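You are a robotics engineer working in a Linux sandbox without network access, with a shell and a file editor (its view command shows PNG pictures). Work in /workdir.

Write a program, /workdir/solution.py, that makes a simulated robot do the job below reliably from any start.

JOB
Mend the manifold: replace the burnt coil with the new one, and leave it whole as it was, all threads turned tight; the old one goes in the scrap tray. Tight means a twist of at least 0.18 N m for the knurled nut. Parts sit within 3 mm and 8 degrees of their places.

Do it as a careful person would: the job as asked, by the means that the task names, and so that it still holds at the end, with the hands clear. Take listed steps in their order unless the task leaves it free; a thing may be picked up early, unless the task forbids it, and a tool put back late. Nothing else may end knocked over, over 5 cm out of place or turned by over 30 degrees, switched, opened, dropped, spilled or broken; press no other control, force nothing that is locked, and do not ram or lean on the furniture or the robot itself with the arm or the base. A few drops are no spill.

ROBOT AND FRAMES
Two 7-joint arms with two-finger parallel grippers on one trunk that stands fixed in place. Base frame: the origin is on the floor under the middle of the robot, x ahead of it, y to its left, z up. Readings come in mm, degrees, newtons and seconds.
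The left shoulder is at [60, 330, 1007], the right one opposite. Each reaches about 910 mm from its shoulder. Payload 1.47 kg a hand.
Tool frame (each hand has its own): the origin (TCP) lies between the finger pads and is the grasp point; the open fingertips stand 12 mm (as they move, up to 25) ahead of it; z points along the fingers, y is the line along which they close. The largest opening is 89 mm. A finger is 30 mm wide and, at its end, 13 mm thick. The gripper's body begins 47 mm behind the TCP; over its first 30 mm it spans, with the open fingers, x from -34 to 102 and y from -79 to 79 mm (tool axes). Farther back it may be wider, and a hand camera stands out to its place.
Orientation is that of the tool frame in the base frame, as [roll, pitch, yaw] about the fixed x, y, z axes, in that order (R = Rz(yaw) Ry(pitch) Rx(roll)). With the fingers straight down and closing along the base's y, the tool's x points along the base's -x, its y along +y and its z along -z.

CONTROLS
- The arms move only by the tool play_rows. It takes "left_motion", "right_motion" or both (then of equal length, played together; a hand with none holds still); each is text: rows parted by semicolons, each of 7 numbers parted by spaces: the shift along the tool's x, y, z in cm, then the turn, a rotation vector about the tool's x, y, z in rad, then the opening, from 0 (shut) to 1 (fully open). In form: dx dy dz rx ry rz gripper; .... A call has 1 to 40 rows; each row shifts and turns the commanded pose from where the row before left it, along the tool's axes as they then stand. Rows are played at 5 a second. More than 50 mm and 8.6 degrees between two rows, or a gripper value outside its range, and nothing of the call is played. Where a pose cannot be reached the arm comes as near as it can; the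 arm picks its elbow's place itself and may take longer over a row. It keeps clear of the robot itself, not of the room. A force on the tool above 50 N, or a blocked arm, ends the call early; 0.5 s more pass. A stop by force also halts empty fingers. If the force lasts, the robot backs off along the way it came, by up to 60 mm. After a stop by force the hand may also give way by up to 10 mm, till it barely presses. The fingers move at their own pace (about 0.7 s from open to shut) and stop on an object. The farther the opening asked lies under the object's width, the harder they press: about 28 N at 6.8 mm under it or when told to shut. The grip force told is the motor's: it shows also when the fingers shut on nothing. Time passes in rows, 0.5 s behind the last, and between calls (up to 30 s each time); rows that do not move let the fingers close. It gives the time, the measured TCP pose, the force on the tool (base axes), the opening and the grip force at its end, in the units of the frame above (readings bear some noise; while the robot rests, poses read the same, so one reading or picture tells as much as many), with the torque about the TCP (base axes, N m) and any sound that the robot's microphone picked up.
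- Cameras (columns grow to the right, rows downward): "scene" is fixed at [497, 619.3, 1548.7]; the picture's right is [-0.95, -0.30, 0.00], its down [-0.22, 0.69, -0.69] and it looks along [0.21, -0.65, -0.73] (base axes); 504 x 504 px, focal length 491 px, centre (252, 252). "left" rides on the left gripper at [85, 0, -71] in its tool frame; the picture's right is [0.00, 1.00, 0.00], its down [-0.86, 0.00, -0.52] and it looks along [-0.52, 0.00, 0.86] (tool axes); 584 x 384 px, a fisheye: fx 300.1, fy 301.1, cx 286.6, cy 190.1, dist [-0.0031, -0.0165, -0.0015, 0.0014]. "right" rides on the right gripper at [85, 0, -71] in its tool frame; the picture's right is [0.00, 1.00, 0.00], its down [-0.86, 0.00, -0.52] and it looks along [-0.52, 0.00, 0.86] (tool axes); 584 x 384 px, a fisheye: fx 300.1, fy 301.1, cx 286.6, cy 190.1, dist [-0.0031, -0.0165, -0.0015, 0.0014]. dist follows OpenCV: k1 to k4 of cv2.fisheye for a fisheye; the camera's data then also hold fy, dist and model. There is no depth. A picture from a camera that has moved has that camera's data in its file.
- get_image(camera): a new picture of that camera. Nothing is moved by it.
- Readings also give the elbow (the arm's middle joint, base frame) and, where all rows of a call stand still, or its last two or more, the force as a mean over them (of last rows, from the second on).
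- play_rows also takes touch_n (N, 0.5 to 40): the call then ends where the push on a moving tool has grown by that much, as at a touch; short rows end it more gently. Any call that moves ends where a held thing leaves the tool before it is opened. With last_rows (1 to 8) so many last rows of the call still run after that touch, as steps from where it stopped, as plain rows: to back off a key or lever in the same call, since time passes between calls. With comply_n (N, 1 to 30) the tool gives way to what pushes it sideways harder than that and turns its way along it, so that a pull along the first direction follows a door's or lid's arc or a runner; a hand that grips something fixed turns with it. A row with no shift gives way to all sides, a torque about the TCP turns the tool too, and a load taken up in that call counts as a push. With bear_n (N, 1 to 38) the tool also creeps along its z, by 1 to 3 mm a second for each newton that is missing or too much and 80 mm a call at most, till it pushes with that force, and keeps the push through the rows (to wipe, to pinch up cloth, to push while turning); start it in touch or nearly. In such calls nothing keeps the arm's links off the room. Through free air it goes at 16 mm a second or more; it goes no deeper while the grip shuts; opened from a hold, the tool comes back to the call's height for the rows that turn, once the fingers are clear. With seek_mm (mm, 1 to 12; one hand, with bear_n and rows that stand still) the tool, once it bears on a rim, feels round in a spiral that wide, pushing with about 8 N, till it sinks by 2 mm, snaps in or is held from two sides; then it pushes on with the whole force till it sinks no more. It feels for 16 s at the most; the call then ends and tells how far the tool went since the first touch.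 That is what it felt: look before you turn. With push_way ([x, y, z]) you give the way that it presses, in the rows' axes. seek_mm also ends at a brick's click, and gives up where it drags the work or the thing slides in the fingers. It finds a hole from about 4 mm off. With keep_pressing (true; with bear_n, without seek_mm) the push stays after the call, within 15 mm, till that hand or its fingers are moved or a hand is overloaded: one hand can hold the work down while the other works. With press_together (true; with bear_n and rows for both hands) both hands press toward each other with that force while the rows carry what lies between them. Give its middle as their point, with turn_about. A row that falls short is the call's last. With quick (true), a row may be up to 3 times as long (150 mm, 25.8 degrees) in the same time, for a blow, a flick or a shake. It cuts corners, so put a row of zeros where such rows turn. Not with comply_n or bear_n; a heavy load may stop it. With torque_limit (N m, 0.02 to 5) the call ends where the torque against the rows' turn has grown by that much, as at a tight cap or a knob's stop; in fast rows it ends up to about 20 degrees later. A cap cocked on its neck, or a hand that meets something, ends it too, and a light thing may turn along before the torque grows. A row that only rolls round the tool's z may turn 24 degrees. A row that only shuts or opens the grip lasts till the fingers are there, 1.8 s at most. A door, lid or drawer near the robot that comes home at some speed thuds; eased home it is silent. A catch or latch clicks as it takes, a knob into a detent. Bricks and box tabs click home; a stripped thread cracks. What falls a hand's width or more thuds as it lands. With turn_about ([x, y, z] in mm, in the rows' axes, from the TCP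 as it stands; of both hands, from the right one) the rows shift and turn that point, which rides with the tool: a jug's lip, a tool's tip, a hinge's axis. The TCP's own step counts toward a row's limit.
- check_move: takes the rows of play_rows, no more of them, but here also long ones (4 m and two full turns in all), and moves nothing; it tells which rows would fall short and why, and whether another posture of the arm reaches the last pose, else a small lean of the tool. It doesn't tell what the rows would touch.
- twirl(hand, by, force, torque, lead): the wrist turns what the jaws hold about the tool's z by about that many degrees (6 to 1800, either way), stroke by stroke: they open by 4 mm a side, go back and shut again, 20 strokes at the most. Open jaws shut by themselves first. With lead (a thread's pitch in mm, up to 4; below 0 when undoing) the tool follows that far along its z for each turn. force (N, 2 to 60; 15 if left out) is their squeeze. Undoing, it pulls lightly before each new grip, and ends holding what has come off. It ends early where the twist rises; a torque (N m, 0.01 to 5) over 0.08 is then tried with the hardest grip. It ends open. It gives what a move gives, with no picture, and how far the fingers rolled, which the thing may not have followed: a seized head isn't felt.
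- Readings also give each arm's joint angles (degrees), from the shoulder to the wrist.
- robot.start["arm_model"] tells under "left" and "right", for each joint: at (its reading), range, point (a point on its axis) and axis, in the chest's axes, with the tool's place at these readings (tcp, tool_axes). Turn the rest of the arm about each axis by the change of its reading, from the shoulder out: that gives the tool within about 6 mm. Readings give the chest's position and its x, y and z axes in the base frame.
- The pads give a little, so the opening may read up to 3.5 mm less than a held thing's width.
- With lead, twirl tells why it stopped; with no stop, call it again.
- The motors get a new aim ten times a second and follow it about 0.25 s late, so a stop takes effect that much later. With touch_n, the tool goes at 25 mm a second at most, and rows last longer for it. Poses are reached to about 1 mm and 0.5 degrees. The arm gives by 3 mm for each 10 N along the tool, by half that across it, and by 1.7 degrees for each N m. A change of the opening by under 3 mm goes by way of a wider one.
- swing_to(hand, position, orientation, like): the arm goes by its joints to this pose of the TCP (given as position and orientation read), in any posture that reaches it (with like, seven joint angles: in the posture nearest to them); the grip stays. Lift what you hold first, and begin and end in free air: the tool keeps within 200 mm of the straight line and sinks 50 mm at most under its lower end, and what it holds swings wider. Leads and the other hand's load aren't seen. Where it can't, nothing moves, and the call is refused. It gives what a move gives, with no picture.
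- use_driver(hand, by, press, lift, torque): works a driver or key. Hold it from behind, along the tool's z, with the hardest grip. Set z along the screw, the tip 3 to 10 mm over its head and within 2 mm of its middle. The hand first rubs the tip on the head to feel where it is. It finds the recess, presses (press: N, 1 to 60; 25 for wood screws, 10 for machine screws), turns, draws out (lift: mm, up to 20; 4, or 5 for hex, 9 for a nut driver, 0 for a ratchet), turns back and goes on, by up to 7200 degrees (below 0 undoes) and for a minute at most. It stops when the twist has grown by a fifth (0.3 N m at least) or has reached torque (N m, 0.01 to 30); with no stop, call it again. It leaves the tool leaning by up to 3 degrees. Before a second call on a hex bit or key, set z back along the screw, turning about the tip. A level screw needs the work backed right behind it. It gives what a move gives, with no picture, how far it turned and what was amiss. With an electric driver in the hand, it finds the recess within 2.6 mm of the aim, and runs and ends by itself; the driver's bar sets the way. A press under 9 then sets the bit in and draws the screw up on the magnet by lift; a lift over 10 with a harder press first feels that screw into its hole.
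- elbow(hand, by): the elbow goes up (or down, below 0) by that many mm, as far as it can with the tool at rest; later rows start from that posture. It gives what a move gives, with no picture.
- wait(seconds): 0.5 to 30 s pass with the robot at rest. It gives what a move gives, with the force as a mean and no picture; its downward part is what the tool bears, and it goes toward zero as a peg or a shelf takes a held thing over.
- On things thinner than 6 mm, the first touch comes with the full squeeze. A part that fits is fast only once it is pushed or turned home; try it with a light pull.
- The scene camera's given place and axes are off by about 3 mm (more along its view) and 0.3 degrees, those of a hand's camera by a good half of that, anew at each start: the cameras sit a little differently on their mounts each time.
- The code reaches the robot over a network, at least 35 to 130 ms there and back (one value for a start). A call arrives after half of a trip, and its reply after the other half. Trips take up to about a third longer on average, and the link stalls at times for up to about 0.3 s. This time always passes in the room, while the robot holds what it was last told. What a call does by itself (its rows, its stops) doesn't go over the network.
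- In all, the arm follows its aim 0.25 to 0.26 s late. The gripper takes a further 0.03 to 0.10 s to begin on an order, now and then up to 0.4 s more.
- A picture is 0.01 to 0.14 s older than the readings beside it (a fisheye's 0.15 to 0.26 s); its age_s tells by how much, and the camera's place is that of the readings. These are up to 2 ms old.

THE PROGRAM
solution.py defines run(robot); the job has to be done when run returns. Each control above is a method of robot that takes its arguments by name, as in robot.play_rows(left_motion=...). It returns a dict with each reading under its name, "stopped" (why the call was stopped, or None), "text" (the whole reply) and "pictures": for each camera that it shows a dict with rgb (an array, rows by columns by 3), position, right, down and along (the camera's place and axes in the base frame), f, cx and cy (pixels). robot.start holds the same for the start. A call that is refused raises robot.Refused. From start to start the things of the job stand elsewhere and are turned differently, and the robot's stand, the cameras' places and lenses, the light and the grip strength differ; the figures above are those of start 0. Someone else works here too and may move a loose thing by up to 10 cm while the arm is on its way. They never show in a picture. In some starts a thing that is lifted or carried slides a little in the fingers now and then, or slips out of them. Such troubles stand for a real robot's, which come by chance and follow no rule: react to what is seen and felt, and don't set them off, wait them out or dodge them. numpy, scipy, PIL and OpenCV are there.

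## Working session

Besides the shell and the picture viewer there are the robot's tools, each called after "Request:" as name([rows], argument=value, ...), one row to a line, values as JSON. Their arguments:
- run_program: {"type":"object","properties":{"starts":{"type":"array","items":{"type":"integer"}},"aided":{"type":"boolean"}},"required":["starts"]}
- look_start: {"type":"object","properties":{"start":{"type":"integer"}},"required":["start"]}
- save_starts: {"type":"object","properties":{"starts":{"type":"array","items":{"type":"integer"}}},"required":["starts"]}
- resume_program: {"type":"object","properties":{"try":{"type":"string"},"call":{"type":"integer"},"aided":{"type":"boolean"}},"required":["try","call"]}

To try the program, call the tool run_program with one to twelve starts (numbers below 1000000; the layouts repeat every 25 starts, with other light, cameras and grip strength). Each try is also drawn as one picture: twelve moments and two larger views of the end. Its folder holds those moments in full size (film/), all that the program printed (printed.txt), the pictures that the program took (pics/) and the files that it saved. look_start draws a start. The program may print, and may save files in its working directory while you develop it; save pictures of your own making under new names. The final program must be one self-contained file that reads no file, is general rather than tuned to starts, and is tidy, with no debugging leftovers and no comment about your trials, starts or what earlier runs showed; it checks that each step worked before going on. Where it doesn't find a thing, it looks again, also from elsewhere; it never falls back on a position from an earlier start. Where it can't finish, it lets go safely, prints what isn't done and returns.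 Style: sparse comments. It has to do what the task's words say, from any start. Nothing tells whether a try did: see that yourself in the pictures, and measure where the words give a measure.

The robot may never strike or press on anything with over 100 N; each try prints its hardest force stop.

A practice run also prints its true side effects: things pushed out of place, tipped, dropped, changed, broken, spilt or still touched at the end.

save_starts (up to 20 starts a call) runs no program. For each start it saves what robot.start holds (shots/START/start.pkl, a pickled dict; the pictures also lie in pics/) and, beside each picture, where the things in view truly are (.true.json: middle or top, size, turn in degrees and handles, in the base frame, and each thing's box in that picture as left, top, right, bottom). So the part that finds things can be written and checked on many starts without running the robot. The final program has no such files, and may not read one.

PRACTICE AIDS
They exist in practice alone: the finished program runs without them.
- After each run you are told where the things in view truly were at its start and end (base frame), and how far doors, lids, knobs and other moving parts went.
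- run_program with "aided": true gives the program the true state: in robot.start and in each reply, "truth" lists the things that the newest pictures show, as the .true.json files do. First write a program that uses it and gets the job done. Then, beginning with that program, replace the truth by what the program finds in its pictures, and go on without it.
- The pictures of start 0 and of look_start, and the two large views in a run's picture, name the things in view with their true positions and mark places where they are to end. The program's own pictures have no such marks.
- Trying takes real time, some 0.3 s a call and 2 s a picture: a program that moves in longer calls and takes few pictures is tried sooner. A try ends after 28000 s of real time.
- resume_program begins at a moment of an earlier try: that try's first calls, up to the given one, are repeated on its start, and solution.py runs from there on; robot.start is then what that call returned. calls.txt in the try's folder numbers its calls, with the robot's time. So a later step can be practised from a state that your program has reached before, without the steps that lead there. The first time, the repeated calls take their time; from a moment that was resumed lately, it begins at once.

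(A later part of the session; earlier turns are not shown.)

```bash
cd /workdir; wc -l src/*.py; cat src/a_head.py src/b_vision.py
```

```text
   98 src/a_head.py
  287 src/b_vision.py
  127 src/c_models.py
  151 src/d_arm.py
  314 src/e_bench.py
  367 src/f_job.py
 1344 total
"""Replaces the burnt coil of the valve manifold and closes the manifold up again.

Lengths are in mm and angles in degrees. A pose is a 4 x 4 matrix in the base frame;
a thing's own origin lies in the middle of its underside.
"""
import itertools

import cv2
import numpy as np
from numpy.linalg import inv, norm
from scipy.optimize import least_squares
from scipy.spatial import ConvexHull
from scipy.spatial.transform import Rotation

UP = np.array([0.0, 0.0, 1.0])


# Geometry

def shift(x=0.0, y=0.0, z=0.0):
    pose = np.eye(4)
    pose[:3, 3] = x, y, z
    return pose


def turn(x=0.0, y=0.0, z=0.0):
    pose = np.eye(4)
    pose[:3, :3] = Rotation.from_rotvec([x, y, z], degrees=True).as_matrix()
    return pose


def nudge(six):
    return shift(*six[:3]) @ turn(*six[3:])


def raised(pose, by):
    return shift(z=by) @ pose


def downward(position, yaw, lean=0.0):
    """Tool pose with the fingers down; a lean tips them toward the camera's side."""
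    return shift(*position) @ turn(z=yaw) @ turn(y=180 + lean)


def apply(pose, points):
    return np.asarray(points, float) @ pose[:3, :3].T + pose[:3, 3]


def heading(vector):
    return np.degrees(np.arctan2(vector[1], vector[0]))


def tilt(pose):
    return np.degrees(np.arccos(np.clip(pose[2, 2], -1, 1)))


def wrap(angle, period=360):
    return (angle + period / 2) % period - period / 2


def gap(a, b):
    """Distance and angle between two poses."""
    angle = Rotation.from_matrix(a[:3, :3].T @ b[:3, :3]).magnitude()
    return norm(a[:3, 3] - b[:3, 3]), np.degrees(angle)


def unit(vectors):
    return vectors / np.maximum(norm(vectors, axis=-1, keepdims=True), 1e-9)


def rounded(length, width, radius, z, per_corner=4):
    """Corners of a level rectangle with round corners, anticlockwise."""
    corners = []
    for k, (sx, sy) in enumerate([(1, 1), (-1, 1), (-1, -1), (1, -1)]):
        for a in (k + (np.arange(per_corner) + 0.5) / per_corner) * np.pi / 2:
            r = radius / np.cos(np.pi / 4 / per_corner)
            corners.append([sx * (length / 2 - radius) + r * np.cos(a),
                            sy * (width / 2 - radius) + r * np.sin(a), z])
    return np.array(corners)


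def circle(diameter, z):
    return rounded(diameter, diameter, diameter / 2, z, 6)


def along(starts, ends, spacing):
    """Points spread over line segments, with the segments' directions."""
    counts = np.ceil(norm(ends - starts, axis=1) / spacing).astype(int)
    owner = np.repeat(np.arange(len(starts)), counts)
    part = (np.arange(len(owner)) - (np.cumsum(counts) - counts)[owner] + 0.5) / counts[owner]
    span = (ends - starts)[owner]
    return starts[owner] + span * part[:, None], unit(span)


def block(low, high, spacing):
    """Points that fill a box, its faces included."""
    axes = [np.linspace(a, b, int(np.ceil((b - a) / spacing)) + 1) for a, b in zip(low, high)]
    return np.stack(np.meshgrid(*axes), -1).reshape(-1, 3)


# Pictures

def ramp(values, low, high):
    return np.clip((values - low) / (high - low), 0, 1).astype(np.float32)


def sample(image, pixels):
    flat = pixels.reshape(-1, pixels.shape[-2], 2).astype(np.float32)
    return cv2.remap(image, flat, None, cv2.INTER_LINEAR).reshape(pixels.shape[:-1])


class View:
    """A picture with its camera's model. `mount` is that camera's shared mounting error."""

    def __init__(self, picture, mount, opening=None):
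        u, _, vt = np.linalg.svd(np.array([picture[k] for k in ('right', 'down', 'along')]).T)
        self.given = shift(*picture['position'])
        self.given[:3, :3] = u @ vt
        self.mount = mount
        self.focal = np.array([picture['f'], picture.get('fy', picture['f'])])
        self.centre = np.array([picture['cx'], picture['cy']])
        self.lens = picture['dist'] if picture.get('model') == 'fisheye' else None
        self.read_colours(np.asarray(picture['rgb'], np.float32))
        self.opening, self.fingers = opening, np.zeros_like(self.usable)
        if opening is not None:
            self.mask_gripper()

    def read_colours(self, rgb):
        """Balances the picture on the green mat, then makes edge and colour class maps."""
        rgb = cv2.GaussianBlur(rgb, (0, 0), 0.7) + 4
        r, g, b = cv2.split(rgb)
        rows, columns = np.indices(g.shape)
        corner = np.hypot(columns - self.centre[0], rows - self.centre[1]) > g.shape[1] / 2
        self.usable = 1 - (corner & (cv2.erode(g, np.ones((7, 7))) < 10)).astype(np.float32)
        self.usable[[0, 1, -2, -1]] = self.usable[:, [0, 1, -2, -1]] = 0
        green = (g > 1.08 * r) & (g > 1.03 * b) & (g > 50)
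        mat = np.median(rgb[green], axis=0) if green.sum() > 2000 else np.array([125, 150, 130])
        r, g, b = cv2.split((rgb / mat * [0.77, 1, 0.86]).astype(np.float32))
        value = np.maximum(np.maximum(r, g), b)
        warm, cold = np.log(r / g), np.log(b / g)
        self.edges = {
            'blue': (b - (r + g) / 2) / (value + 0.5),
            'brass': ((r + g) / 2 - b) / (value + 0.5),
            'red': (r - g) / (value + 0.5),
            'dark': -0.5 * np.log(value + 0.4),
            'pale': (r + b) - 1.5 * g,
        }
        self.edges['brown'] = self.edges['red']
        self.classes = {
            'blue': ramp(cold, 0.1, 0.3) * ramp(warm, 0.1, 0) * ramp(warm + cold, -0.6, -0.4),
            'brass': ramp(cold, -0.3, -0.42) * ramp(warm, 0.4, 0.3) * ramp(warm, -0.15, -0.05),
            'red': ramp(warm, 0.35, 0.55) * ramp(cold, -0.35, -0.2),
            'dark': ramp(value, 0.45, 0.35) * ramp(np.abs(cold), 0.3, 0.2),
            'brown': ramp(warm, -0.02, 0.1) * ramp(cold, 0.05, -0.05) * ramp(value, 0.65, 0.5),
            'mat': ramp(np.hypot(warm + 0.26, cold + 0.15), 0.17, 0.11) * ramp(value, 0.3, 0.4),
        }
        # Polished brass glares white.
        glare = cv2.dilate(cv2.blur(self.classes['brass'], (3, 3)), np.ones((45, 45))) > 0.6
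        glare = glare * ramp(np.minimum(r, g), 1.05, 1.45)
        self.classes['shiny'] = np.maximum(self.classes['brass'], glare)
        self.edges['shiny'] = np.maximum(self.edges['brass'], 0.35 * glare - 0.03)

    def mask_gripper(self):
        tool = self.given @ inv(HAND_CAMERA)
        for low, high in finger_boxes(self.opening):
            points = self.project(apply(tool, block(low, high, 12)))
            cv2.fillConvexPoly(self.fingers, cv2.convexHull(points.astype(np.int32)), 1)
        self.usable[-22:] = 0

    def sees(self, points, pixels):
        """Whether the pixels show these points; the fingers hide nothing that is between them."""
        seen = sample(self.usable, pixels)
        if self.opening is not None:
            aside = np.abs(apply(HAND_CAMERA @ inv(self.given), points)[..., 1]) > self.opening / 2 + 3
            seen = seen * (1 - aside * sample(self.fingers, pixels))
        return seen

    @property
    def pose(self):
        return self.given @ nudge(self.mount)

    def project(self, points, pose=None):
        local = apply(inv(self.pose if pose is None else pose), points)
        if self.lens is None:
            return local[..., :2] / np.maximum(local[..., 2:], 1) * self.focal + self.centre
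        radius = np.maximum(norm(local[..., :2], axis=-1, keepdims=True), 1e-9)
        angle = np.minimum(np.arctan2(radius, local[..., 2:]), 1.5)
        bent = angle * np.polyval([*self.lens[::-1], 1], angle ** 2)
        return local[..., :2] / radius * bent * self.focal + self.centre

    def magnification(self, point):
        return self.focal[0] / norm(self.given[:3, 3] - point)

    def shows(self, colour, points):
        """How far the points have that colour, and whether they are in the picture."""
        pixels = self.project(points)
        seen = self.sees(points, pixels)
        return sample(self.classes[colour], pixels) * seen, seen


class Solid:
    """The outline of a convex body."""

    def __init__(self, colour, *faces, spacing=2.5):
        self.colour, self.sign, self.spacing = colour, 1, spacing
        self.corners = np.vstack(faces)
        hull = ConvexHull(self.corners)
        self.planes = hull.equations
        self.links = np.array([(face, other, *np.delete(hull.simplices[face], k))
                               for face, others in enumerate(hull.neighbors)
                               for k, other in enumerate(others) if face < other])

    def outline(self, eye):
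        front = self.planes[:, :3] @ eye + self.planes[:, 3] > 0
        rim = self.links[front[self.links[:, 0]] != front[self.links[:, 1]]]
        points, tangents = along(self.corners[rim[:, 2]], self.corners[rim[:, 3]], self.spacing)
        return points, tangents, points - self.corners.mean(0)

    def stands_out(self, pose, view):
        """The share of the outline that has the body's colour within it and not around it."""
        points, _, outward = self.outline(apply(inv(pose), view.pose[:3, 3]))
        within, around = view.shows(self.colour, apply(pose, [points - 0.2 * outward,
                                                              points + 0.6 * outward]))[0]
        return np.mean(within * (1 - around))


class Ring:
    """A line on a top face; sign 1 has the colour inside it, -1 outside."""

    def __init__(self, colour, corners, sign):
        self.colour, self.sign = colour, sign
        self.points, self.tangents = along(corners, np.roll(corners, -1, 0), 2.5)

    def outline(self, eye):
        seen = slice(None) if unit(eye - self.points[0])[2] > 0.25 else slice(0)
        return self.points[seen], self.tangents[seen], np.cross(self.tangents[seen], UP)


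class Frame:
    """Both sides of a thin bar that runs round a loop."""

    def __init__(self, colour, corners, radius):
        self.colour, self.sign, self.radius = colour, 1, radius
        self.points, self.tangents = along(corners, np.roll(corners, -1, 0), 5)

    def outline(self, eye):
        out = unit(np.cross(self.tangents, self.points - eye))
        out = np.vstack([out, -out])
        return np.tile(self.points, (2, 1)) + self.radius * out, np.tile(self.tangents, (2, 1)), out


def match_edges(part, pose, view, search):
    """Pairs the part's outline with the picture's edges within `search` pixels across it."""
    points, tangents, outward = part.outline(apply(inv(pose), view.pose[:3, 3]))
    if not len(points):
        return None
    pixels, ahead, outer = view.project(apply(
        pose, [points, points + 0.1 * tangents, points + 0.1 * unit(outward)]))
    normals = unit((ahead - pixels) @ [[0, 1], [-1, 0]])
    normals *= np.sign(np.sum(normals * (outer - pixels), 1, keepdims=True))
    steps = np.arange(-search - 1.5, search + 1.6, 0.5)
    lines = pixels[:, None] + steps[:, None] * normals[:, None]
    profile = part.sign * sample(view.edges[part.colour], lines)
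    usable = view.sees(apply(pose, points)[:, None], lines) > 0.9
    fall = (profile[:, :-4] - profile[:, 4:]) * (usable[:, :-4] & usable[:, 4:])
    steps, inner = steps[3:-3], fall[:, 1:-1]
    peaks = inner * (inner >= fall[:, :-2]) * (inner > fall[:, 2:])
    best = np.argmax(np.sqrt(np.clip(peaks, 0, 0.3)) * np.exp(-0.5 * (steps / search) ** 2), 1)
    before, top, after = (fall[np.arange(len(fall)), best + k] for k in range(3))
    offset = steps[best] + 0.25 * (after - before) / np.maximum(2 * top - before - after, 1e-6)
    strength = ramp(peaks[np.arange(len(fall)), best], 0.03, 0.1)
    keep = usable[:, usable.shape[1] // 2]
    offset = np.where(strength > 0, offset, 0)
    target = np.sum(normals * pixels, 1) + offset
    return points[keep], normals[keep], target[keep], strength[keep], offset[keep]


def fit(parts, pose, views, spread, searches=(10, 6, 4, 3, 2), calibrate=False, pivot=None):
    """Fits a model to the pictures' edges; returns its pose and the share of edges found.

    `spread` tells how far each of the six coordinates about `pivot` may be off (0 is fixed).
    With `calibrate` the camera's mounting error is fitted too.
    """
    spread = np.array(spread, float)
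    pivot = shift(*pose[:3, 3]) if pivot is None else pivot
    free, local = np.flatnonzero(spread), inv(pivot) @ pose
    mount = views[0].mount
    values = np.r_[np.zeros(len(free)), mount / MOUNT_SPREAD if calibrate else []]

    def posed(values):
        six = np.zeros(6)
        six[free] = values[:len(free)] * spread[free]
        return pivot @ nudge(six) @ local

    def matches(search):
        found = []
        for view in views:
            pairs = [match_edges(part, posed(values), view, search) for part in parts]
            found.append((view, *map(np.concatenate, zip(*filter(None, pairs)))))
        return found

    def errors(values, found, scale):
        if calibrate:
            mount[:] = values[len(free):] * MOUNT_SPREAD
        pose, terms = posed(values), [values]
        for view, points, normals, target, strength, _ in found:
            miss = (np.sum(normals * view.project(apply(pose, points)), 1) - target) / scale
            terms.append(strength * miss / np.sqrt(1 + miss ** 2))
        return np.concatenate(terms)

    for search in searches:
        arguments = matches(search), search / 3
        values = least_squares(errors, values, args=arguments, method='lm', ftol=1e-3).x
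        errors(values, *arguments)
    hits = np.concatenate([strength * (np.abs(offset) < 1.3) for *_, strength, offset in matches(2)])
    return posed(values), hits.sum() / max(len(hits), 20)


class Ground:
    """A grid over the space that the arms reach, for maps seen from above."""
    CELL = 4.0
    XS, YS = np.arange(300, 1100, CELL), np.arange(-800, 800, CELL)
    POINTS = np.stack(np.meshgrid(XS, YS, [0.0]), -1)[:, :, 0]

    @classmethod
    def colour(cls, view, colour, height):
        return view.shows(colour, cls.POINTS + height * UP)

    @classmethod
    def blur(cls, image, radius):
        return cv2.GaussianBlur(image, (0, 0), radius / cls.CELL)

    @classmethod
    def cells(cls, points):
        return (points[..., :2] - cls.POINTS[0, 0, :2]) / cls.CELL

    @classmethod
    def distance(cls, mask):
        """How far each cell is from the nearest one of the mask."""
        return cls.CELL * cv2.distanceTransform((~mask).astype(np.uint8), cv2.DIST_L2, 5)

    @classmethod
    def spots(cls, views, colour, height, radius):
        """How much each cell looks like a lone patch of that colour and size."""
        total, seen = 0, 0.3
        for view in views:
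            image, usable = cls.colour(view, colour, height)
            total = total + np.maximum(cls.blur(image, 0.5 * radius) - cls.blur(image, 2 * radius), 0)
            seen = seen + usable
        return total / seen

    @classmethod
    def peak(cls, score):
        where = np.unravel_index(np.argmax(score), score.shape)
        return cls.POINTS[where], score[where]


def spot_manifold(views, tables):
    """Searches for a black handle over a row of brass nuts and blue coils."""
    found = []
    yaws = np.arange(-180, 0, 3)
    steps = np.array([turn(z=yaw)[:3, 0] for yaw in yaws])
    for table in tables:
        handle = Ground.spots(views, 'dark', table + HOOD_SEAT + 100, 14)
        nuts = Ground.spots(views, 'brass', table + SEAT + COIL_HEIGHT + 9, 12)
        coils = Ground.spots(views, 'blue', table + SEAT + COIL_HEIGHT / 2, 18)
        stems = np.sqrt(nuts * coils) + 0.3 * (nuts + coils)
        points = Ground.POINTS.reshape(-1, 1, 3)[np.argsort(handle, axis=None)[-3000:]]
        a, b, c = (sample(stems, Ground.cells(points + k * STEM_PITCH * steps)) for k in (-1, 0, 1))
        bar = sum(sample(handle, Ground.cells(points + d * steps)) for d in (-20, 0, 20)) / 3
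        score = np.cbrt(bar * (a * b + b * c + a * c))
        i, k = np.unravel_index(np.argmax(score), score.shape)
        found.append((shift(*points[i, 0, :2], table) @ turn(z=yaws[k]), score[i, k]))
    return max(found, key=lambda item: item[1])


def best_fit(parts, guesses, views, spread, pivot=None):
    """Fits the most promising of many first guesses."""
    def promise(pose):
        pairs = filter(None, [match_edges(part, pose, view, 5) for part in parts for view in views])
        hits = np.concatenate([strength * np.exp(-(offset / 4) ** 2) for *_, strength, offset in pairs])
        return hits.sum() / max(len(hits), 20)

    leading = sorted(guesses, key=promise)[-3:]
    return max((fit(parts, pose, views, spread, pivot=pivot) for pose in leading), key=lambda f: f[1])
```

```bash
cd /workdir; cat src/c_models.py src/d_arm.py
```

```text
# The things of the job and the hand

STEM_PITCH = 58
SEAT = 56           # a coil's underside above the table
COIL_HEIGHT = 32
NUT_HEIGHT = 13
STEM_TIP = 100
THREAD_PITCH = 1.25
HOOD_SEAT = 24
HOOD_ROOF = 87
TRAY_FLOOR = 4

HAND_CAMERA = shift(85, 0, -71) @ turn(y=-31) @ turn(z=90)
MOUNT_SPREAD = np.array([2, 2, 2, 0.2, 0.2, 0.2])


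def fingertip(opening):
    """How far the fingertips stand ahead of the TCP."""
    return np.interp(opening, [0, 26, 45, 58, 70, 89], [25, 25, 24, 22, 19, 12.5])


HAND_BOXES = [((-34, -50, -77), (34, 50, -47)), ((-42, -56, -150), (42, 56, -77)),
              ((-12, -79, -90), (12, 79, -47)), ((34, -18, -120), (108, 18, -56)),
              ((-57, -25, -128), (-42, 25, -82))]


def finger_boxes(opening):
    """Pads and links as (low, high) corners in the tool frame."""
    half, tip = opening / 2, fingertip(opening)
    boxes = []
    for x, inner, outer, back, front in [(15, half, half + 8, tip - 40, tip),
                                         (15, half + 6, half + 14, tip - 40, tip - 13),
                                         (16, half + 6, half + 30, -47, tip - 44)]:
        boxes += [((-x, inner, back), (x, outer, front)), ((-x, -outer, back), (x, -inner, front))]
    return boxes


def coil_body(colour, at=(0, 0, 0)):
    return Solid(colour, rounded(26, 34, 3, 0) + at, rounded(26, 34, 3, COIL_HEIGHT) + at)


def coil_model(colour):
    return [coil_body(colour), Ring('pale', circle(17, COIL_HEIGHT), 1),
            Ring('dark', circle(9.6, COIL_HEIGHT), 1)]


def nut_model(colour, at=(0, 0, 0)):
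    top = circle(23.6, NUT_HEIGHT) + at
    return [Solid(colour, circle(25, 0.6) + at, circle(24.6, NUT_HEIGHT - 1) + at, top),
            Ring(colour, top, 1), Ring('dark', circle(8.5, NUT_HEIGHT) + at, 1)]


def hood_model(at=(0, 0, 0)):
    return [Solid('dark', rounded(58, 18, 3, 88) + at, rounded(58, 18, 3, 111) + at),
            Frame('pale', rounded(188, 68, 4, 87.5) + at, 1.7)]


def tray_model():
    return [Solid('red', rounded(130, 100, 8, 0), rounded(130, 100, 8, 35), spacing=5)]


def manifold_boxes():
    """The foot with its ports, the body, the coils and the nuts."""
    boxes = [((-122, -70, 0), (122, 70, 28)), ((-92, -32, 0), (92, 32, SEAT))]
    for x in (-STEM_PITCH, 0, STEM_PITCH):
        boxes += [((x - 13, -17, 0), (x + 13, 17, SEAT + COIL_HEIGHT)),
                  ((x - 13, -13, 0), (x + 13, 13, STEM_TIP + 1))]
    return np.array(boxes, float)


def manifold_model(hood=False, empty=()):
    """The nuts and the sound coils, without those on the stems in `empty`."""
    parts = hood_model((0, 0, HOOD_SEAT)) if hood else []
    for stem in {-1, 0, 1} - set(empty):
        parts += nut_model('brass', (stem * STEM_PITCH, 0, SEAT + COIL_HEIGHT))
        parts.append(coil_body('blue', (stem * STEM_PITCH, 0, SEAT)))
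    return parts


class Thing:
    """A loose thing: its looks, its bulk, how it is gripped and where it was last seen."""

    def __init__(self, name, parts, boxes, mark, contact=None, grips=(), square=False):
        self.name, self.parts = name, parts
        self.boxes = [(np.array(low, float), np.array(high, float)) for low, high in boxes]
        self.points = np.vstack([block(low, high, 13) for low, high in self.boxes])
        self.radius = norm(self.points[:, :2], axis=1).max()
        self.mark = mark            # colour, height and radius of what is seen from afar
        self.contact = contact      # height at which the pads meet it
        self.grips = grips          # tool yaw against the thing, width, cost
        self.square = square        # it has to be held without a lean
        self.pose = None
        self.held = None            # its pose in the tool frame
        self.bias = np.eye(4)       # from its fitted pose in the fingers to the true one
        self.round = len(grips) > 4

    def spread(self, six):
        return [*six[:5], 0 if self.round else six[5]]


def walls(length, width, height, thickness):
    x, y = length / 2, width / 2
    return [((-x, -y, 0), (x, thickness - y, height)), ((-x, y - thickness, 0), (x, y, height)),
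            ((-x, -y, 0), (thickness - x, y, height)), ((x - thickness, -y, 0), (x, y, height))]


def make_coil(name, colour):
    grips = [(90, 26, 0), (270, 26, 0), (0, 34, 6), (180, 34, 6)]
    return Thing(name, coil_model(colour), [((-13, -17, 0), (13, 17, COIL_HEIGHT))],
                 (colour, 20, 18), 24, grips)


def make_nut():
    return Thing('nut', nut_model('shiny'), [((-13, -13, 0), (13, 13, NUT_HEIGHT))], ('shiny', 8, 13),
                 12.5, [(yaw, 26, 0) for yaw in range(0, 360, 20)], square=True)


def make_hood():
    boxes = walls(191, 71, 89, 3) + [((-95.5, -35.5, 85), (95.5, 35.5, 89)), ((-29, -9, 89), (29, 9, 111))]
    return Thing('hood', hood_model(), boxes, ('dark', 100, 14), 103,
                 [(0, 18, 0), (180, 18, 0)], square=True)


def make_tray():
    return Thing('tray', tray_model(), walls(130, 100, 35, 7), ('red', 20, 55))


# Arms

class Trouble(Exception):
    """A step went wrong in a way that may be mended."""


class Arm:
    """One arm with its hand and camera. `aim` follows the pose that the rows have commanded."""
    FULL = 88.7

    def __init__(self, robot, name, readings):
        self.robot, self.name, self.readings = robot, name, readings
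        self.side = 1 if name == 'left' else -1
        self.shoulder = np.array([60, 330 * self.side, 1007])
        self.home = downward((350, 420 * self.side, 1100), 75 * self.side)
        self.mount = np.zeros(6)
        self.grip = min(self.opening / self.FULL, 1)
        self.load = None
        self.aim, self.samples = self.pose, 1

    def read(self, key):
        return self.readings[f'{self.name}_{key}']

    @property
    def pose(self):
        pose = shift(*self.read('position'))
        pose[:3, :3] = Rotation.from_euler('xyz', self.read('orientation'), degrees=True).as_matrix()
        return pose

    @property
    def opening(self):
        return self.read('gripper_width')

    @property
    def wrist(self):
        """The last joint's angle, growing with the hand's yaw."""
        return self.side * self.read('joint angles')[6]

    def bearing(self, pose):
        return heading(pose[:3, 3] - 247 * pose[:3, 2] - self.shoulder)

    def twist(self, pose):
        """About what `wrist` would be at that pose."""
        return wrap(heading(pose[:3, 1]) + 90 - self.bearing(pose))

    def spare(self, pose):
        """The reach that is left at that pose."""
        out = pose[:3, 3] - 247 * pose[:3, 2] - self.shoulder
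        axial = out @ pose[:3, 2]
        return 648 - np.hypot(axial, norm(out - axial * pose[:3, 2]) - 76)

    def capped(self, pose, lowest):
        """That pose, sunk as far as the reach demands but not under that height."""
        while self.spare(pose) < 2 and pose[2, 3] >= lowest + 1:
            pose = raised(pose, -min(max(2 - self.spare(pose), 1), pose[2, 3] - lowest))
        return pose

    def reaches(self, pose, rise=0):
        return abs(self.twist(pose)) < 125 and min(self.spare(pose), self.spare(raised(pose, rise))) > 4

    def way(self, start, goal, step=35):
        """Poses along a straight line; the hand turns the way that its wrist allows."""
        def yaw(pose):
            return self.wrist + wrap(self.twist(pose) - self.wrist) + self.bearing(pose)

        swing = self.twist(goal) + self.bearing(goal) - yaw(start)
        if gap(start, goal)[1] < 20:
            swing = 0
        rest = Rotation.from_matrix((inv(turn(z=swing) @ start) @ goal)[:3, :3]).as_rotvec(degrees=True)
        count = int(max(gap(start, goal)[0] / step, (abs(swing) + norm(rest)) / 8.4)) + 1
        poses = []
        for t in np.arange(1, count + 1) / count:
            poses.append(turn(z=swing * t) @ start @ turn(*rest * t))
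            poses[-1][:3, 3] = (1 - t) * start[:3, 3] + t * goal[:3, 3]
        return poses

    def play(self, poses, **options):
        """Goes through the poses; tells whether a stop that was asked for ended the way."""
        for first in range(0, len(poses), 40):
            rows = []
            for pose in poses[first:first + 40]:
                step, self.aim = inv(self.aim) @ pose, pose
                row = [*step[:3, 3] / 10, *Rotation.from_matrix(step[:3, :3]).as_rotvec(), self.grip]
                rows.append(' '.join(f'{value:.5f}' for value in row))
            reply = self.robot.play_rows(**{f'{self.name}_motion': '; '.join(rows)}, **options)
            self.readings.update(reply)
            stop = reply['stopped'] or ''
            astray = max(gap(self.aim, self.pose)) > 7
            if stop or astray or 'out of reach' in reply['text'] or 'bear_n' in options:
                self.aim, self.samples = self.pose, 1
            if self.load and ('left the tool' in stop or self.opening < 10):
                thing, self.load = self.load, None
                thing.pose, thing.held = self.pose @ thing.held, None
                raise Trouble(f'the {thing.name} slipped out of the fingers')
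            if 'asked' in stop:
                return True
            if (stop or astray) and 'bear_n' not in options:
                raise Trouble(f'the {self.name} arm was held up: {stop or "out of reach"}')
        return False

    def follow(self, poses):
        """Moves through free air, which also shows where `aim` truly is."""
        self.play(poses)
        self.samples = min(self.samples + 1, 5)
        error = inv(self.aim) @ self.pose
        six = np.r_[error[:3, 3], Rotation.from_matrix(error[:3, :3]).as_rotvec(degrees=True)]
        self.aim = self.aim @ nudge(six / self.samples)

    def move(self, goal, step=35):
        self.follow(self.way(self.aim, goal, step))

    def rise(self, by, step=20):
        self.move(self.capped(raised(self.aim, by), self.aim[2, 3]), step)

    def probe(self, by, force=3.0):
        """Goes straight up (down, below 0) until a touch; tells whether there was one."""
        start, samples = self.aim, self.samples
        touched = self.play(self.way(start, raised(start, by), 4), touch_n=force)
        if touched:
            self.aim, self.samples = raised(start, self.pose[2, 3] - start[2, 3]), min(samples, 2)
        return touched

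    def roll(self, angle, rise=0.0, pace=23, **options):
        """Turns the hand about its fingers' axis; positive is anticlockwise from above."""
        count = int(abs(angle) / pace) + 1
        steps = np.arange(1, count + 1) / count
        return self.play([self.aim @ shift(z=-rise * t) @ turn(z=-angle * t) for t in steps], **options)

    def open(self, width):
        self.load, self.grip = None, min(width / self.FULL, 1)
        self.play([self.aim])

    def shut(self):
        self.grip = 0
        self.play([self.aim])
        return self.opening

    def torque(self, samples=4):
        """The mean twist against a clockwise turn."""
        values = [self.read('ft_torque')[2]]
        while len(values) < samples:
            self.readings.update(self.robot.wait(seconds=0.5))
            values.append(self.read('ft_torque')[2])
        return np.mean(values)

    def look(self):
        self.play([self.aim])
        picture = self.robot.get_image(camera=self.name)['pictures'][self.name]
        return View(picture, self.mount, self.opening)
```

```bash
cd /workdir; cat src/e_bench.py
```

```text
# The bench: where things are, and how to get at them

ON_TABLE = [15, 15, 0, 0, 0, 20]
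IN_HAND = [8, 0.7, 8, 0.7, 8, 1.5]
HOVER = 70


class Bench:
    def __init__(self, robot):
        self.robot = robot
        readings = dict(robot.start)
        self.arms = [Arm(robot, name, readings) for name in ('left', 'right')]
        self.hood, self.nut, self.tray = make_hood(), make_nut(), make_tray()
        self.old, self.new = make_coil('burnt coil', 'brown'), make_coil('new coil', 'blue')
        self.things = [self.hood, self.nut, self.tray, self.old, self.new]
        self.manifold = self.mat = self.surface = self.room = None
        self.fixed = manifold_boxes()

    @property
    def table(self):
        return self.manifold[2, 3]

    def other(self, arm):
        return self.arms[arm is self.arms[0]]

    def scene(self):
        return View(self.robot.get_image(camera='scene')['pictures']['scene'], np.zeros(6))

    def footprint(self, pose, half_length, half_width):
        local = apply(inv(pose), Ground.POINTS)
        return (np.abs(local[..., 0]) < half_length) & (np.abs(local[..., 1]) < half_width)

    def map_table(self, views):
        """Marks the bare mat; whatever else lies on or behind it counts as tall."""
        seen = np.max([Ground.colour(view, 'mat', self.table)[0] for view in views], axis=0) > 0.5
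        self.mat = Ground.blur(seen.astype(np.float32), 4) > 0.5
        known = self.mat | self.footprint(self.manifold, 130, 75)
        known |= Ground.distance(Ground.spots(views, 'red', self.table + 20, 55) > 0.3) < 15
        self.surface = Ground.distance(Ground.distance(known) > 30) > 30
        low = self.surface | (~np.maximum.accumulate(self.surface, 1) & self.surface.any(1)[:, None])
        self.room = Ground.distance(~low) - Ground.distance(low)

    def obstacles(self, ignored):
        boxes = [(self.manifold, low, high) for low, high in self.fixed]
        for thing in self.things:
            if thing.pose is not None and thing.held is None and thing not in ignored:
                boxes += [(thing.pose, low, high) for low, high in thing.boxes]
        return boxes

    def clearance(self, points, ignored=()):
        height = points[:, 2] - self.table
        room = sample(self.room, Ground.cells(points)[None])[0] + 0.3 * np.maximum(height - 100, 0)
        least = np.where(height < 300, room, 99).min()
        for pose, low, high in self.obstacles(ignored):
            local = apply(inv(pose), points)
            out = np.maximum(low - local, local - high)
            least = min(least, (norm(np.maximum(out, 0), axis=1) + np.minimum(out.max(1), 0)).min())
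        return least

    @staticmethod
    def hand_points(opening, load=None):
        points = [block(*box, 9) for box in finger_boxes(opening)] + [block(*box, 19) for box in HAND_BOXES]
        return np.vstack(points + ([apply(load.held, load.points)] if load else []))

    def travel(self, arm, goal):
        """Goes to the goal over whatever is between, no higher than it takes."""
        hand = self.hand_points(arm.opening, arm.load)
        lowest, options = min(arm.aim[2, 3], goal[2, 3]), []
        for height in np.arange(lowest, max(self.table + 330, lowest + 1), 8):
            first, last = (raised(pose, max(height - pose[2, 3], 0)) for pose in (arm.aim, goal))
            way = [arm.capped(pose, lowest) for pose in [first] + arm.way(first, last, 30)]
            rooms = [self.clearance(apply(pose, hand)) for pose in way]
            wanted = 26 if arm.load else 18
            options.append((np.mean(np.minimum(rooms, wanted)) + min(*rooms, wanted), way))
            if min(rooms) > wanted:
                break
        best = max(score for score, _ in options)
        way = next(way for score, way in options if score > best - 0.5)
        if gap(arm.aim, way[0])[0] > 1:
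            way = arm.way(arm.aim, way[0], 25) + way
        if gap(way[-1], goal)[0] > 1:
            way += [way[-1]] + arm.way(way[-1], goal, 25)
        arm.follow(way)

    def go_home(self, arm):
        if gap(arm.aim, arm.home)[0] > 30:
            self.travel(arm, arm.home)

    # Finding things

    def in_view(self, pose, view):
        """Whether the line of sight to that place on the table passes the manifold by."""
        line = apply(inv(self.manifold), np.linspace(raised(pose, 12)[:3, 3], view.given[:3, 3], 200))
        return not any(np.all((line > low) & (line < high), 1).any() for low, high in self.fixed[1:])

    def find(self, thing, views, around=None):
        """Looks for a thing that stands on the table; tells whether it was found."""
        colour, height, radius = thing.mark
        score = Ground.spots(views, colour, self.table + height, radius)
        score *= (Ground.distance(self.surface) < 10) & ~self.footprint(self.manifold, 100, 45)
        if around is not None:
            score *= norm(Ground.POINTS[..., :2] - around[:2, 3], axis=-1) < 170
        for _ in range(6):
            point, strength = Ground.peak(score)
            if strength < 0.12:
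                break
            distance = norm(Ground.POINTS - point, axis=-1)
            score *= distance > 1.5 * radius
            patch = Ground.POINTS[distance < 3 * radius] + (self.table + height) * UP
            inner = distance[distance < 3 * radius] < 1.8 * radius
            colours = [view.shows(colour, patch[None])[0][0] for view in views]
            view, seen = max(zip(views, colours), key=lambda item: (
                (item[1][inner].mean() - item[1][~inner].mean()) * item[0].magnification(patch[0])))
            point = np.average(patch, 0, seen * inner + 1e-6)
            guesses = [shift(*point[:2], self.table) @ turn(z=yaw) for yaw in range(0, 180, 10)]
            pose, share = best_fit(thing.parts, guesses, [view], thing.spread(ON_TABLE))
            if share * thing.parts[0].stands_out(pose, view) > 0.35 and self.in_view(pose, view):
                if around is not None and pose[:3, 0] @ around[:3, 0] < 0:
                    pose = pose @ turn(z=180)
                thing.pose = pose
                return True
        return False

    def sight(self, arm, thing):
        """Looks from where the hand is; tells how far the thing is from where it was thought."""
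        view, before = arm.look(), thing.pose
        if tilt(before) < 1 and before[2, 3] < self.table + HOOD_SEAT + 1:
            pose, share = fit(thing.parts, before, [view], thing.spread(ON_TABLE))
            if share > 0.55 or share * thing.parts[0].stands_out(pose, view) > 0.35:
                thing.pose = pose
                return gap(before, pose)[0]
        if self.find(thing, [view], before):
            return gap(before, thing.pose)[0]
        return None

    def outlooks(self, arm, around):
        """Poses from which the hand's camera sees the table near that place."""
        for height in (240, 300):
            out = around[:3, 3] - arm.shoulder
            point = arm.shoulder + unit(out * [1, 1, 0]) * min(norm(out[:2]) - 40, 630)
            for twist in sorted((-100, 0, 100), key=lambda twist: twist * np.sign(arm.wrist or 1))[::-1]:
                yield downward((*point[:2], self.table + height), heading(out) + 180 + twist)

    def search(self, arm, thing):
        """Looks for a thing from one place after another."""
        last = self.manifold if thing.pose is None else thing.pose
        thing.pose = None
        views = [self.scene()]
        for around in (last, self.manifold @ shift(250), self.manifold @ shift(-250)):
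            for pose in list(self.outlooks(arm, around))[:3]:
                self.travel(arm, pose)
                views.append(arm.look())
                if self.find(thing, views[-1:]) or self.find(thing, views):
                    return
        raise Trouble(f'the {thing.name} is nowhere to be seen')

    def fit_load(self, arm, guess):
        """Fits the held thing in a new picture; its pose is in the tool frame."""
        thing, view = arm.load, arm.look()
        pad = arm.pose @ shift(z=14)
        guess, spread = arm.pose @ guess, thing.spread(IN_HAND)
        pose, share = fit(thing.parts, guess, [view], spread, (4, 3, 2), pivot=pad)
        if share < 0.7:
            slides = [pad @ shift(x, 0, z) @ turn(y=pitch) @ inv(pad) @ guess
                      for x in range(-12, 13, 4) for z in range(-12, 13, 4) for pitch in (-10, 0, 10)]
            slid, slid_share = best_fit(thing.parts, slides, [view], spread, pad)
            if slid_share > share + 0.05:
                pose, share = slid, slid_share
        return inv(arm.pose) @ (pose if share > 0.3 else guess), view

    def check_hold(self, arm):
        """Sees where the load sits in the fingers now; tells how far it has slid."""
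        thing = arm.load
        fitted, view = self.fit_load(arm, thing.held @ inv(thing.bias))
        before, now = (apply(held, thing.points) for held in (thing.held, fitted @ thing.bias))
        if thing.round:
            # So small a thing's distance shows poorly: only a shift across the picture is trusted.
            pixels = view.project(apply(arm.pose, [before.mean(0), now.mean(0)]))
            if norm(pixels[0] - pixels[1]) < 2 and norm(before.mean(0) - now.mean(0)) < 3.5:
                return 0
        thing.held = fitted @ thing.bias
        return norm(now - before, axis=1).max()

    # Picking up and putting down

    def best(self, arm, options, opening, ignored=(), rise=HOVER):
        """Of (tool pose, cost, ...) options, the cheapest one in reach and with room for the hand."""
        hand = self.hand_points(opening)
        rated = []
        for option in options:
            tool, cost = option[:2]
            if arm.reaches(tool, rise):
                room = self.clearance(apply(tool, hand), ignored)
                cost += 0.02 * abs(arm.twist(tool) - arm.wrist) + 0.02 * abs(arm.twist(tool))
                rated += [(cost - 2 * min(room, 18), option)] * bool(room > 2)
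        return min(rated, key=lambda item: item[0], default=(0, None))[1]

    def plan_grasp(self, arm, thing, leans):
        """A plain grasp if there is room for one, else one that is askew or off the middle."""
        plain = [(5 if thing is self.hood else 0, 0, 0)]
        awkward = [] if thing.square else itertools.product((0, 7), (0, 4), (0, -14, 14, -28, 28))
        plans = []
        for variants in (plain, awkward):
            options = []
            for (ahead, higher, skew), (yaw, width, cost), lean in itertools.product(variants, thing.grips, leans):
                tool = thing.pose @ downward((0, 0, thing.contact + higher), yaw + skew, lean) @ shift(ahead, 0, -14)
                tips = apply(tool, [(x, 0, fingertip(width)) for x in (-15, 15)])
                tool = raised(tool, max(thing.pose[2, 3] + 1.5 - tips[:, 2].min(), 0))
                options.append((tool, cost + 0.4 * abs(lean) + ahead + higher + 0.3 * abs(skew), width))
            plan = self.best(arm, options, 50, [thing])
            plans += [plan] * bool(plan)
            if plan and self.clearance(apply(plan[0], self.hand_points(50)), [thing]) > 6:
                break
        return plans[-1] if plans else None

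    def grasp(self, arm, thing, tool, width):
        """Comes down on the thing from above and takes hold."""
        arm.move(raised(tool, 32))
        if arm.probe(-32) and arm.pose[2, 3] > tool[2, 3] + 2.5:
            raise Trouble(f'the fingers met something on the way to the {thing.name}')
        if thing.pose[2, 3] < self.table + 1:
            moved = self.sight(arm, thing)
            if moved is None or moved > 4:
                raise Trouble(f'the {thing.name} is no longer between the fingers')
        if abs(arm.shut() - width) > 4:
            raise Trouble(f'the fingers missed the {thing.name}')
        skew = 0 if thing.round else wrap(heading(arm.pose[:3, 1]) - heading(thing.pose[:3, 0]), 90)
        thing.held = inv(arm.pose) @ thing.pose @ turn(z=skew)
        thing.held[1, 3] = 0
        arm.load = thing
        fitted, _ = self.fit_load(arm, thing.held)
        thing.bias = inv(fitted) @ thing.held

    def pick(self, arm, thing, leans):
        arm.open(50)
        for _ in range(5):
            plan = self.plan_grasp(arm, thing, leans)
            if plan is None:
                raise Trouble(f'the {thing.name} cannot be got at')
            self.travel(arm, raised(plan[0], HOVER))
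            moved = self.sight(arm, thing)
            if moved is None:
                self.search(arm, thing)
                continue
            plan = self.plan_grasp(arm, thing, leans)
            if plan and max(gap(arm.aim, raised(plan[0], HOVER))) < 15:
                return self.grasp(arm, thing, plan[0], plan[2])
        raise Trouble(f'the {thing.name} was not found at rest')

    def fetch(self, arm, thing):
        """Takes a thing in that hand; one that lies awkwardly is first brought nearer."""
        if thing.pose is None:
            self.search(arm, thing)
        any_lean = range(0, 41, 5)
        leans = [0] if thing.square else any_lean
        if not self.plan_grasp(arm, thing, leans):
            helper = arm if self.plan_grasp(arm, thing, any_lean) else self.other(arm)
            self.go_home(self.other(helper))
            self.pick(helper, thing, any_lean)
            self.park(helper, arm)
        self.go_home(self.other(arm))
        self.pick(arm, thing, leans)

    def lowered(self, tool, thing, floor):
        """That tool pose, raised or sunk so that the held thing rests on the floor."""
        return raised(tool, floor - apply(tool @ thing.held, thing.points)[:, 2].min())

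    def release(self, arm, rise=HOVER):
        thing = arm.load
        pose = arm.pose @ thing.held
        floor = apply(pose, thing.points)[:, 2].min()
        thing.pose, thing.held = shift(*pose[:2, 3], floor) @ turn(z=heading(pose[:3, 0])), None
        arm.open(arm.opening + 16)
        arm.rise(rise)

    def set_down(self, arm, tool, floor):
        """Lowers the load from over that tool pose until it stands, and lets go."""
        thing = arm.load
        self.travel(arm, raised(self.lowered(tool, thing, floor), 32))
        touched = arm.probe(-50)
        self.check_hold(arm)
        if not touched or abs(self.lowered(arm.pose, thing, floor)[2, 3] - arm.pose[2, 3]) > 8:
            raise Trouble(f'the {thing.name} did not come to stand')
        self.release(arm)
        thing.pose[2, 3] = floor

    def park(self, arm, taker=None):
        """Puts the load on a free part of the mat, where the taker's hand can get it back."""
        thing, taker = arm.load, taker or arm
        busy = self.footprint(self.manifold, 125, 70)
        for other in self.things:
            if other is not thing and other.pose is not None:
                busy |= norm(Ground.POINTS[..., :2] - other.pose[:2, 3], axis=-1) < other.radius
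        edge, others = Ground.distance(~self.surface) - thing.radius, Ground.distance(busy) - thing.radius
        wanted = 100 if thing is self.hood else 70
        score = np.minimum(np.minimum(edge + wanted - 50, self.room - thing.radius), others)
        score = np.where((edge > 10) & (others > 20), np.minimum(score, wanted), -999)
        score = score - 0.15 * norm(Ground.POINTS[..., :2] - arm.aim[:2, 3], axis=-1)
        for hand in (arm, taker):
            score[norm(Ground.POINTS[..., :2] - hand.shoulder[:2], axis=-1) > 670] = -999
        for _ in range(20):
            point, value = Ground.peak(score)
            if value < -900:
                break
            score[norm(Ground.POINTS - point, axis=-1) < 25] = -999
            yaw = heading((arm.aim @ thing.held)[:3, 0])
            options = [(shift(*point[:2], self.table) @ turn(z=yaw + by) @ inv(thing.held), 0.1 * abs(by))
                       for by in range(-180, 180, 15)]
            plan = self.best(arm, options, 50)
            if plan:
                return self.set_down(arm, plan[0], self.table)
        raise Trouble(f'there is no room for the {thing.name}')
```

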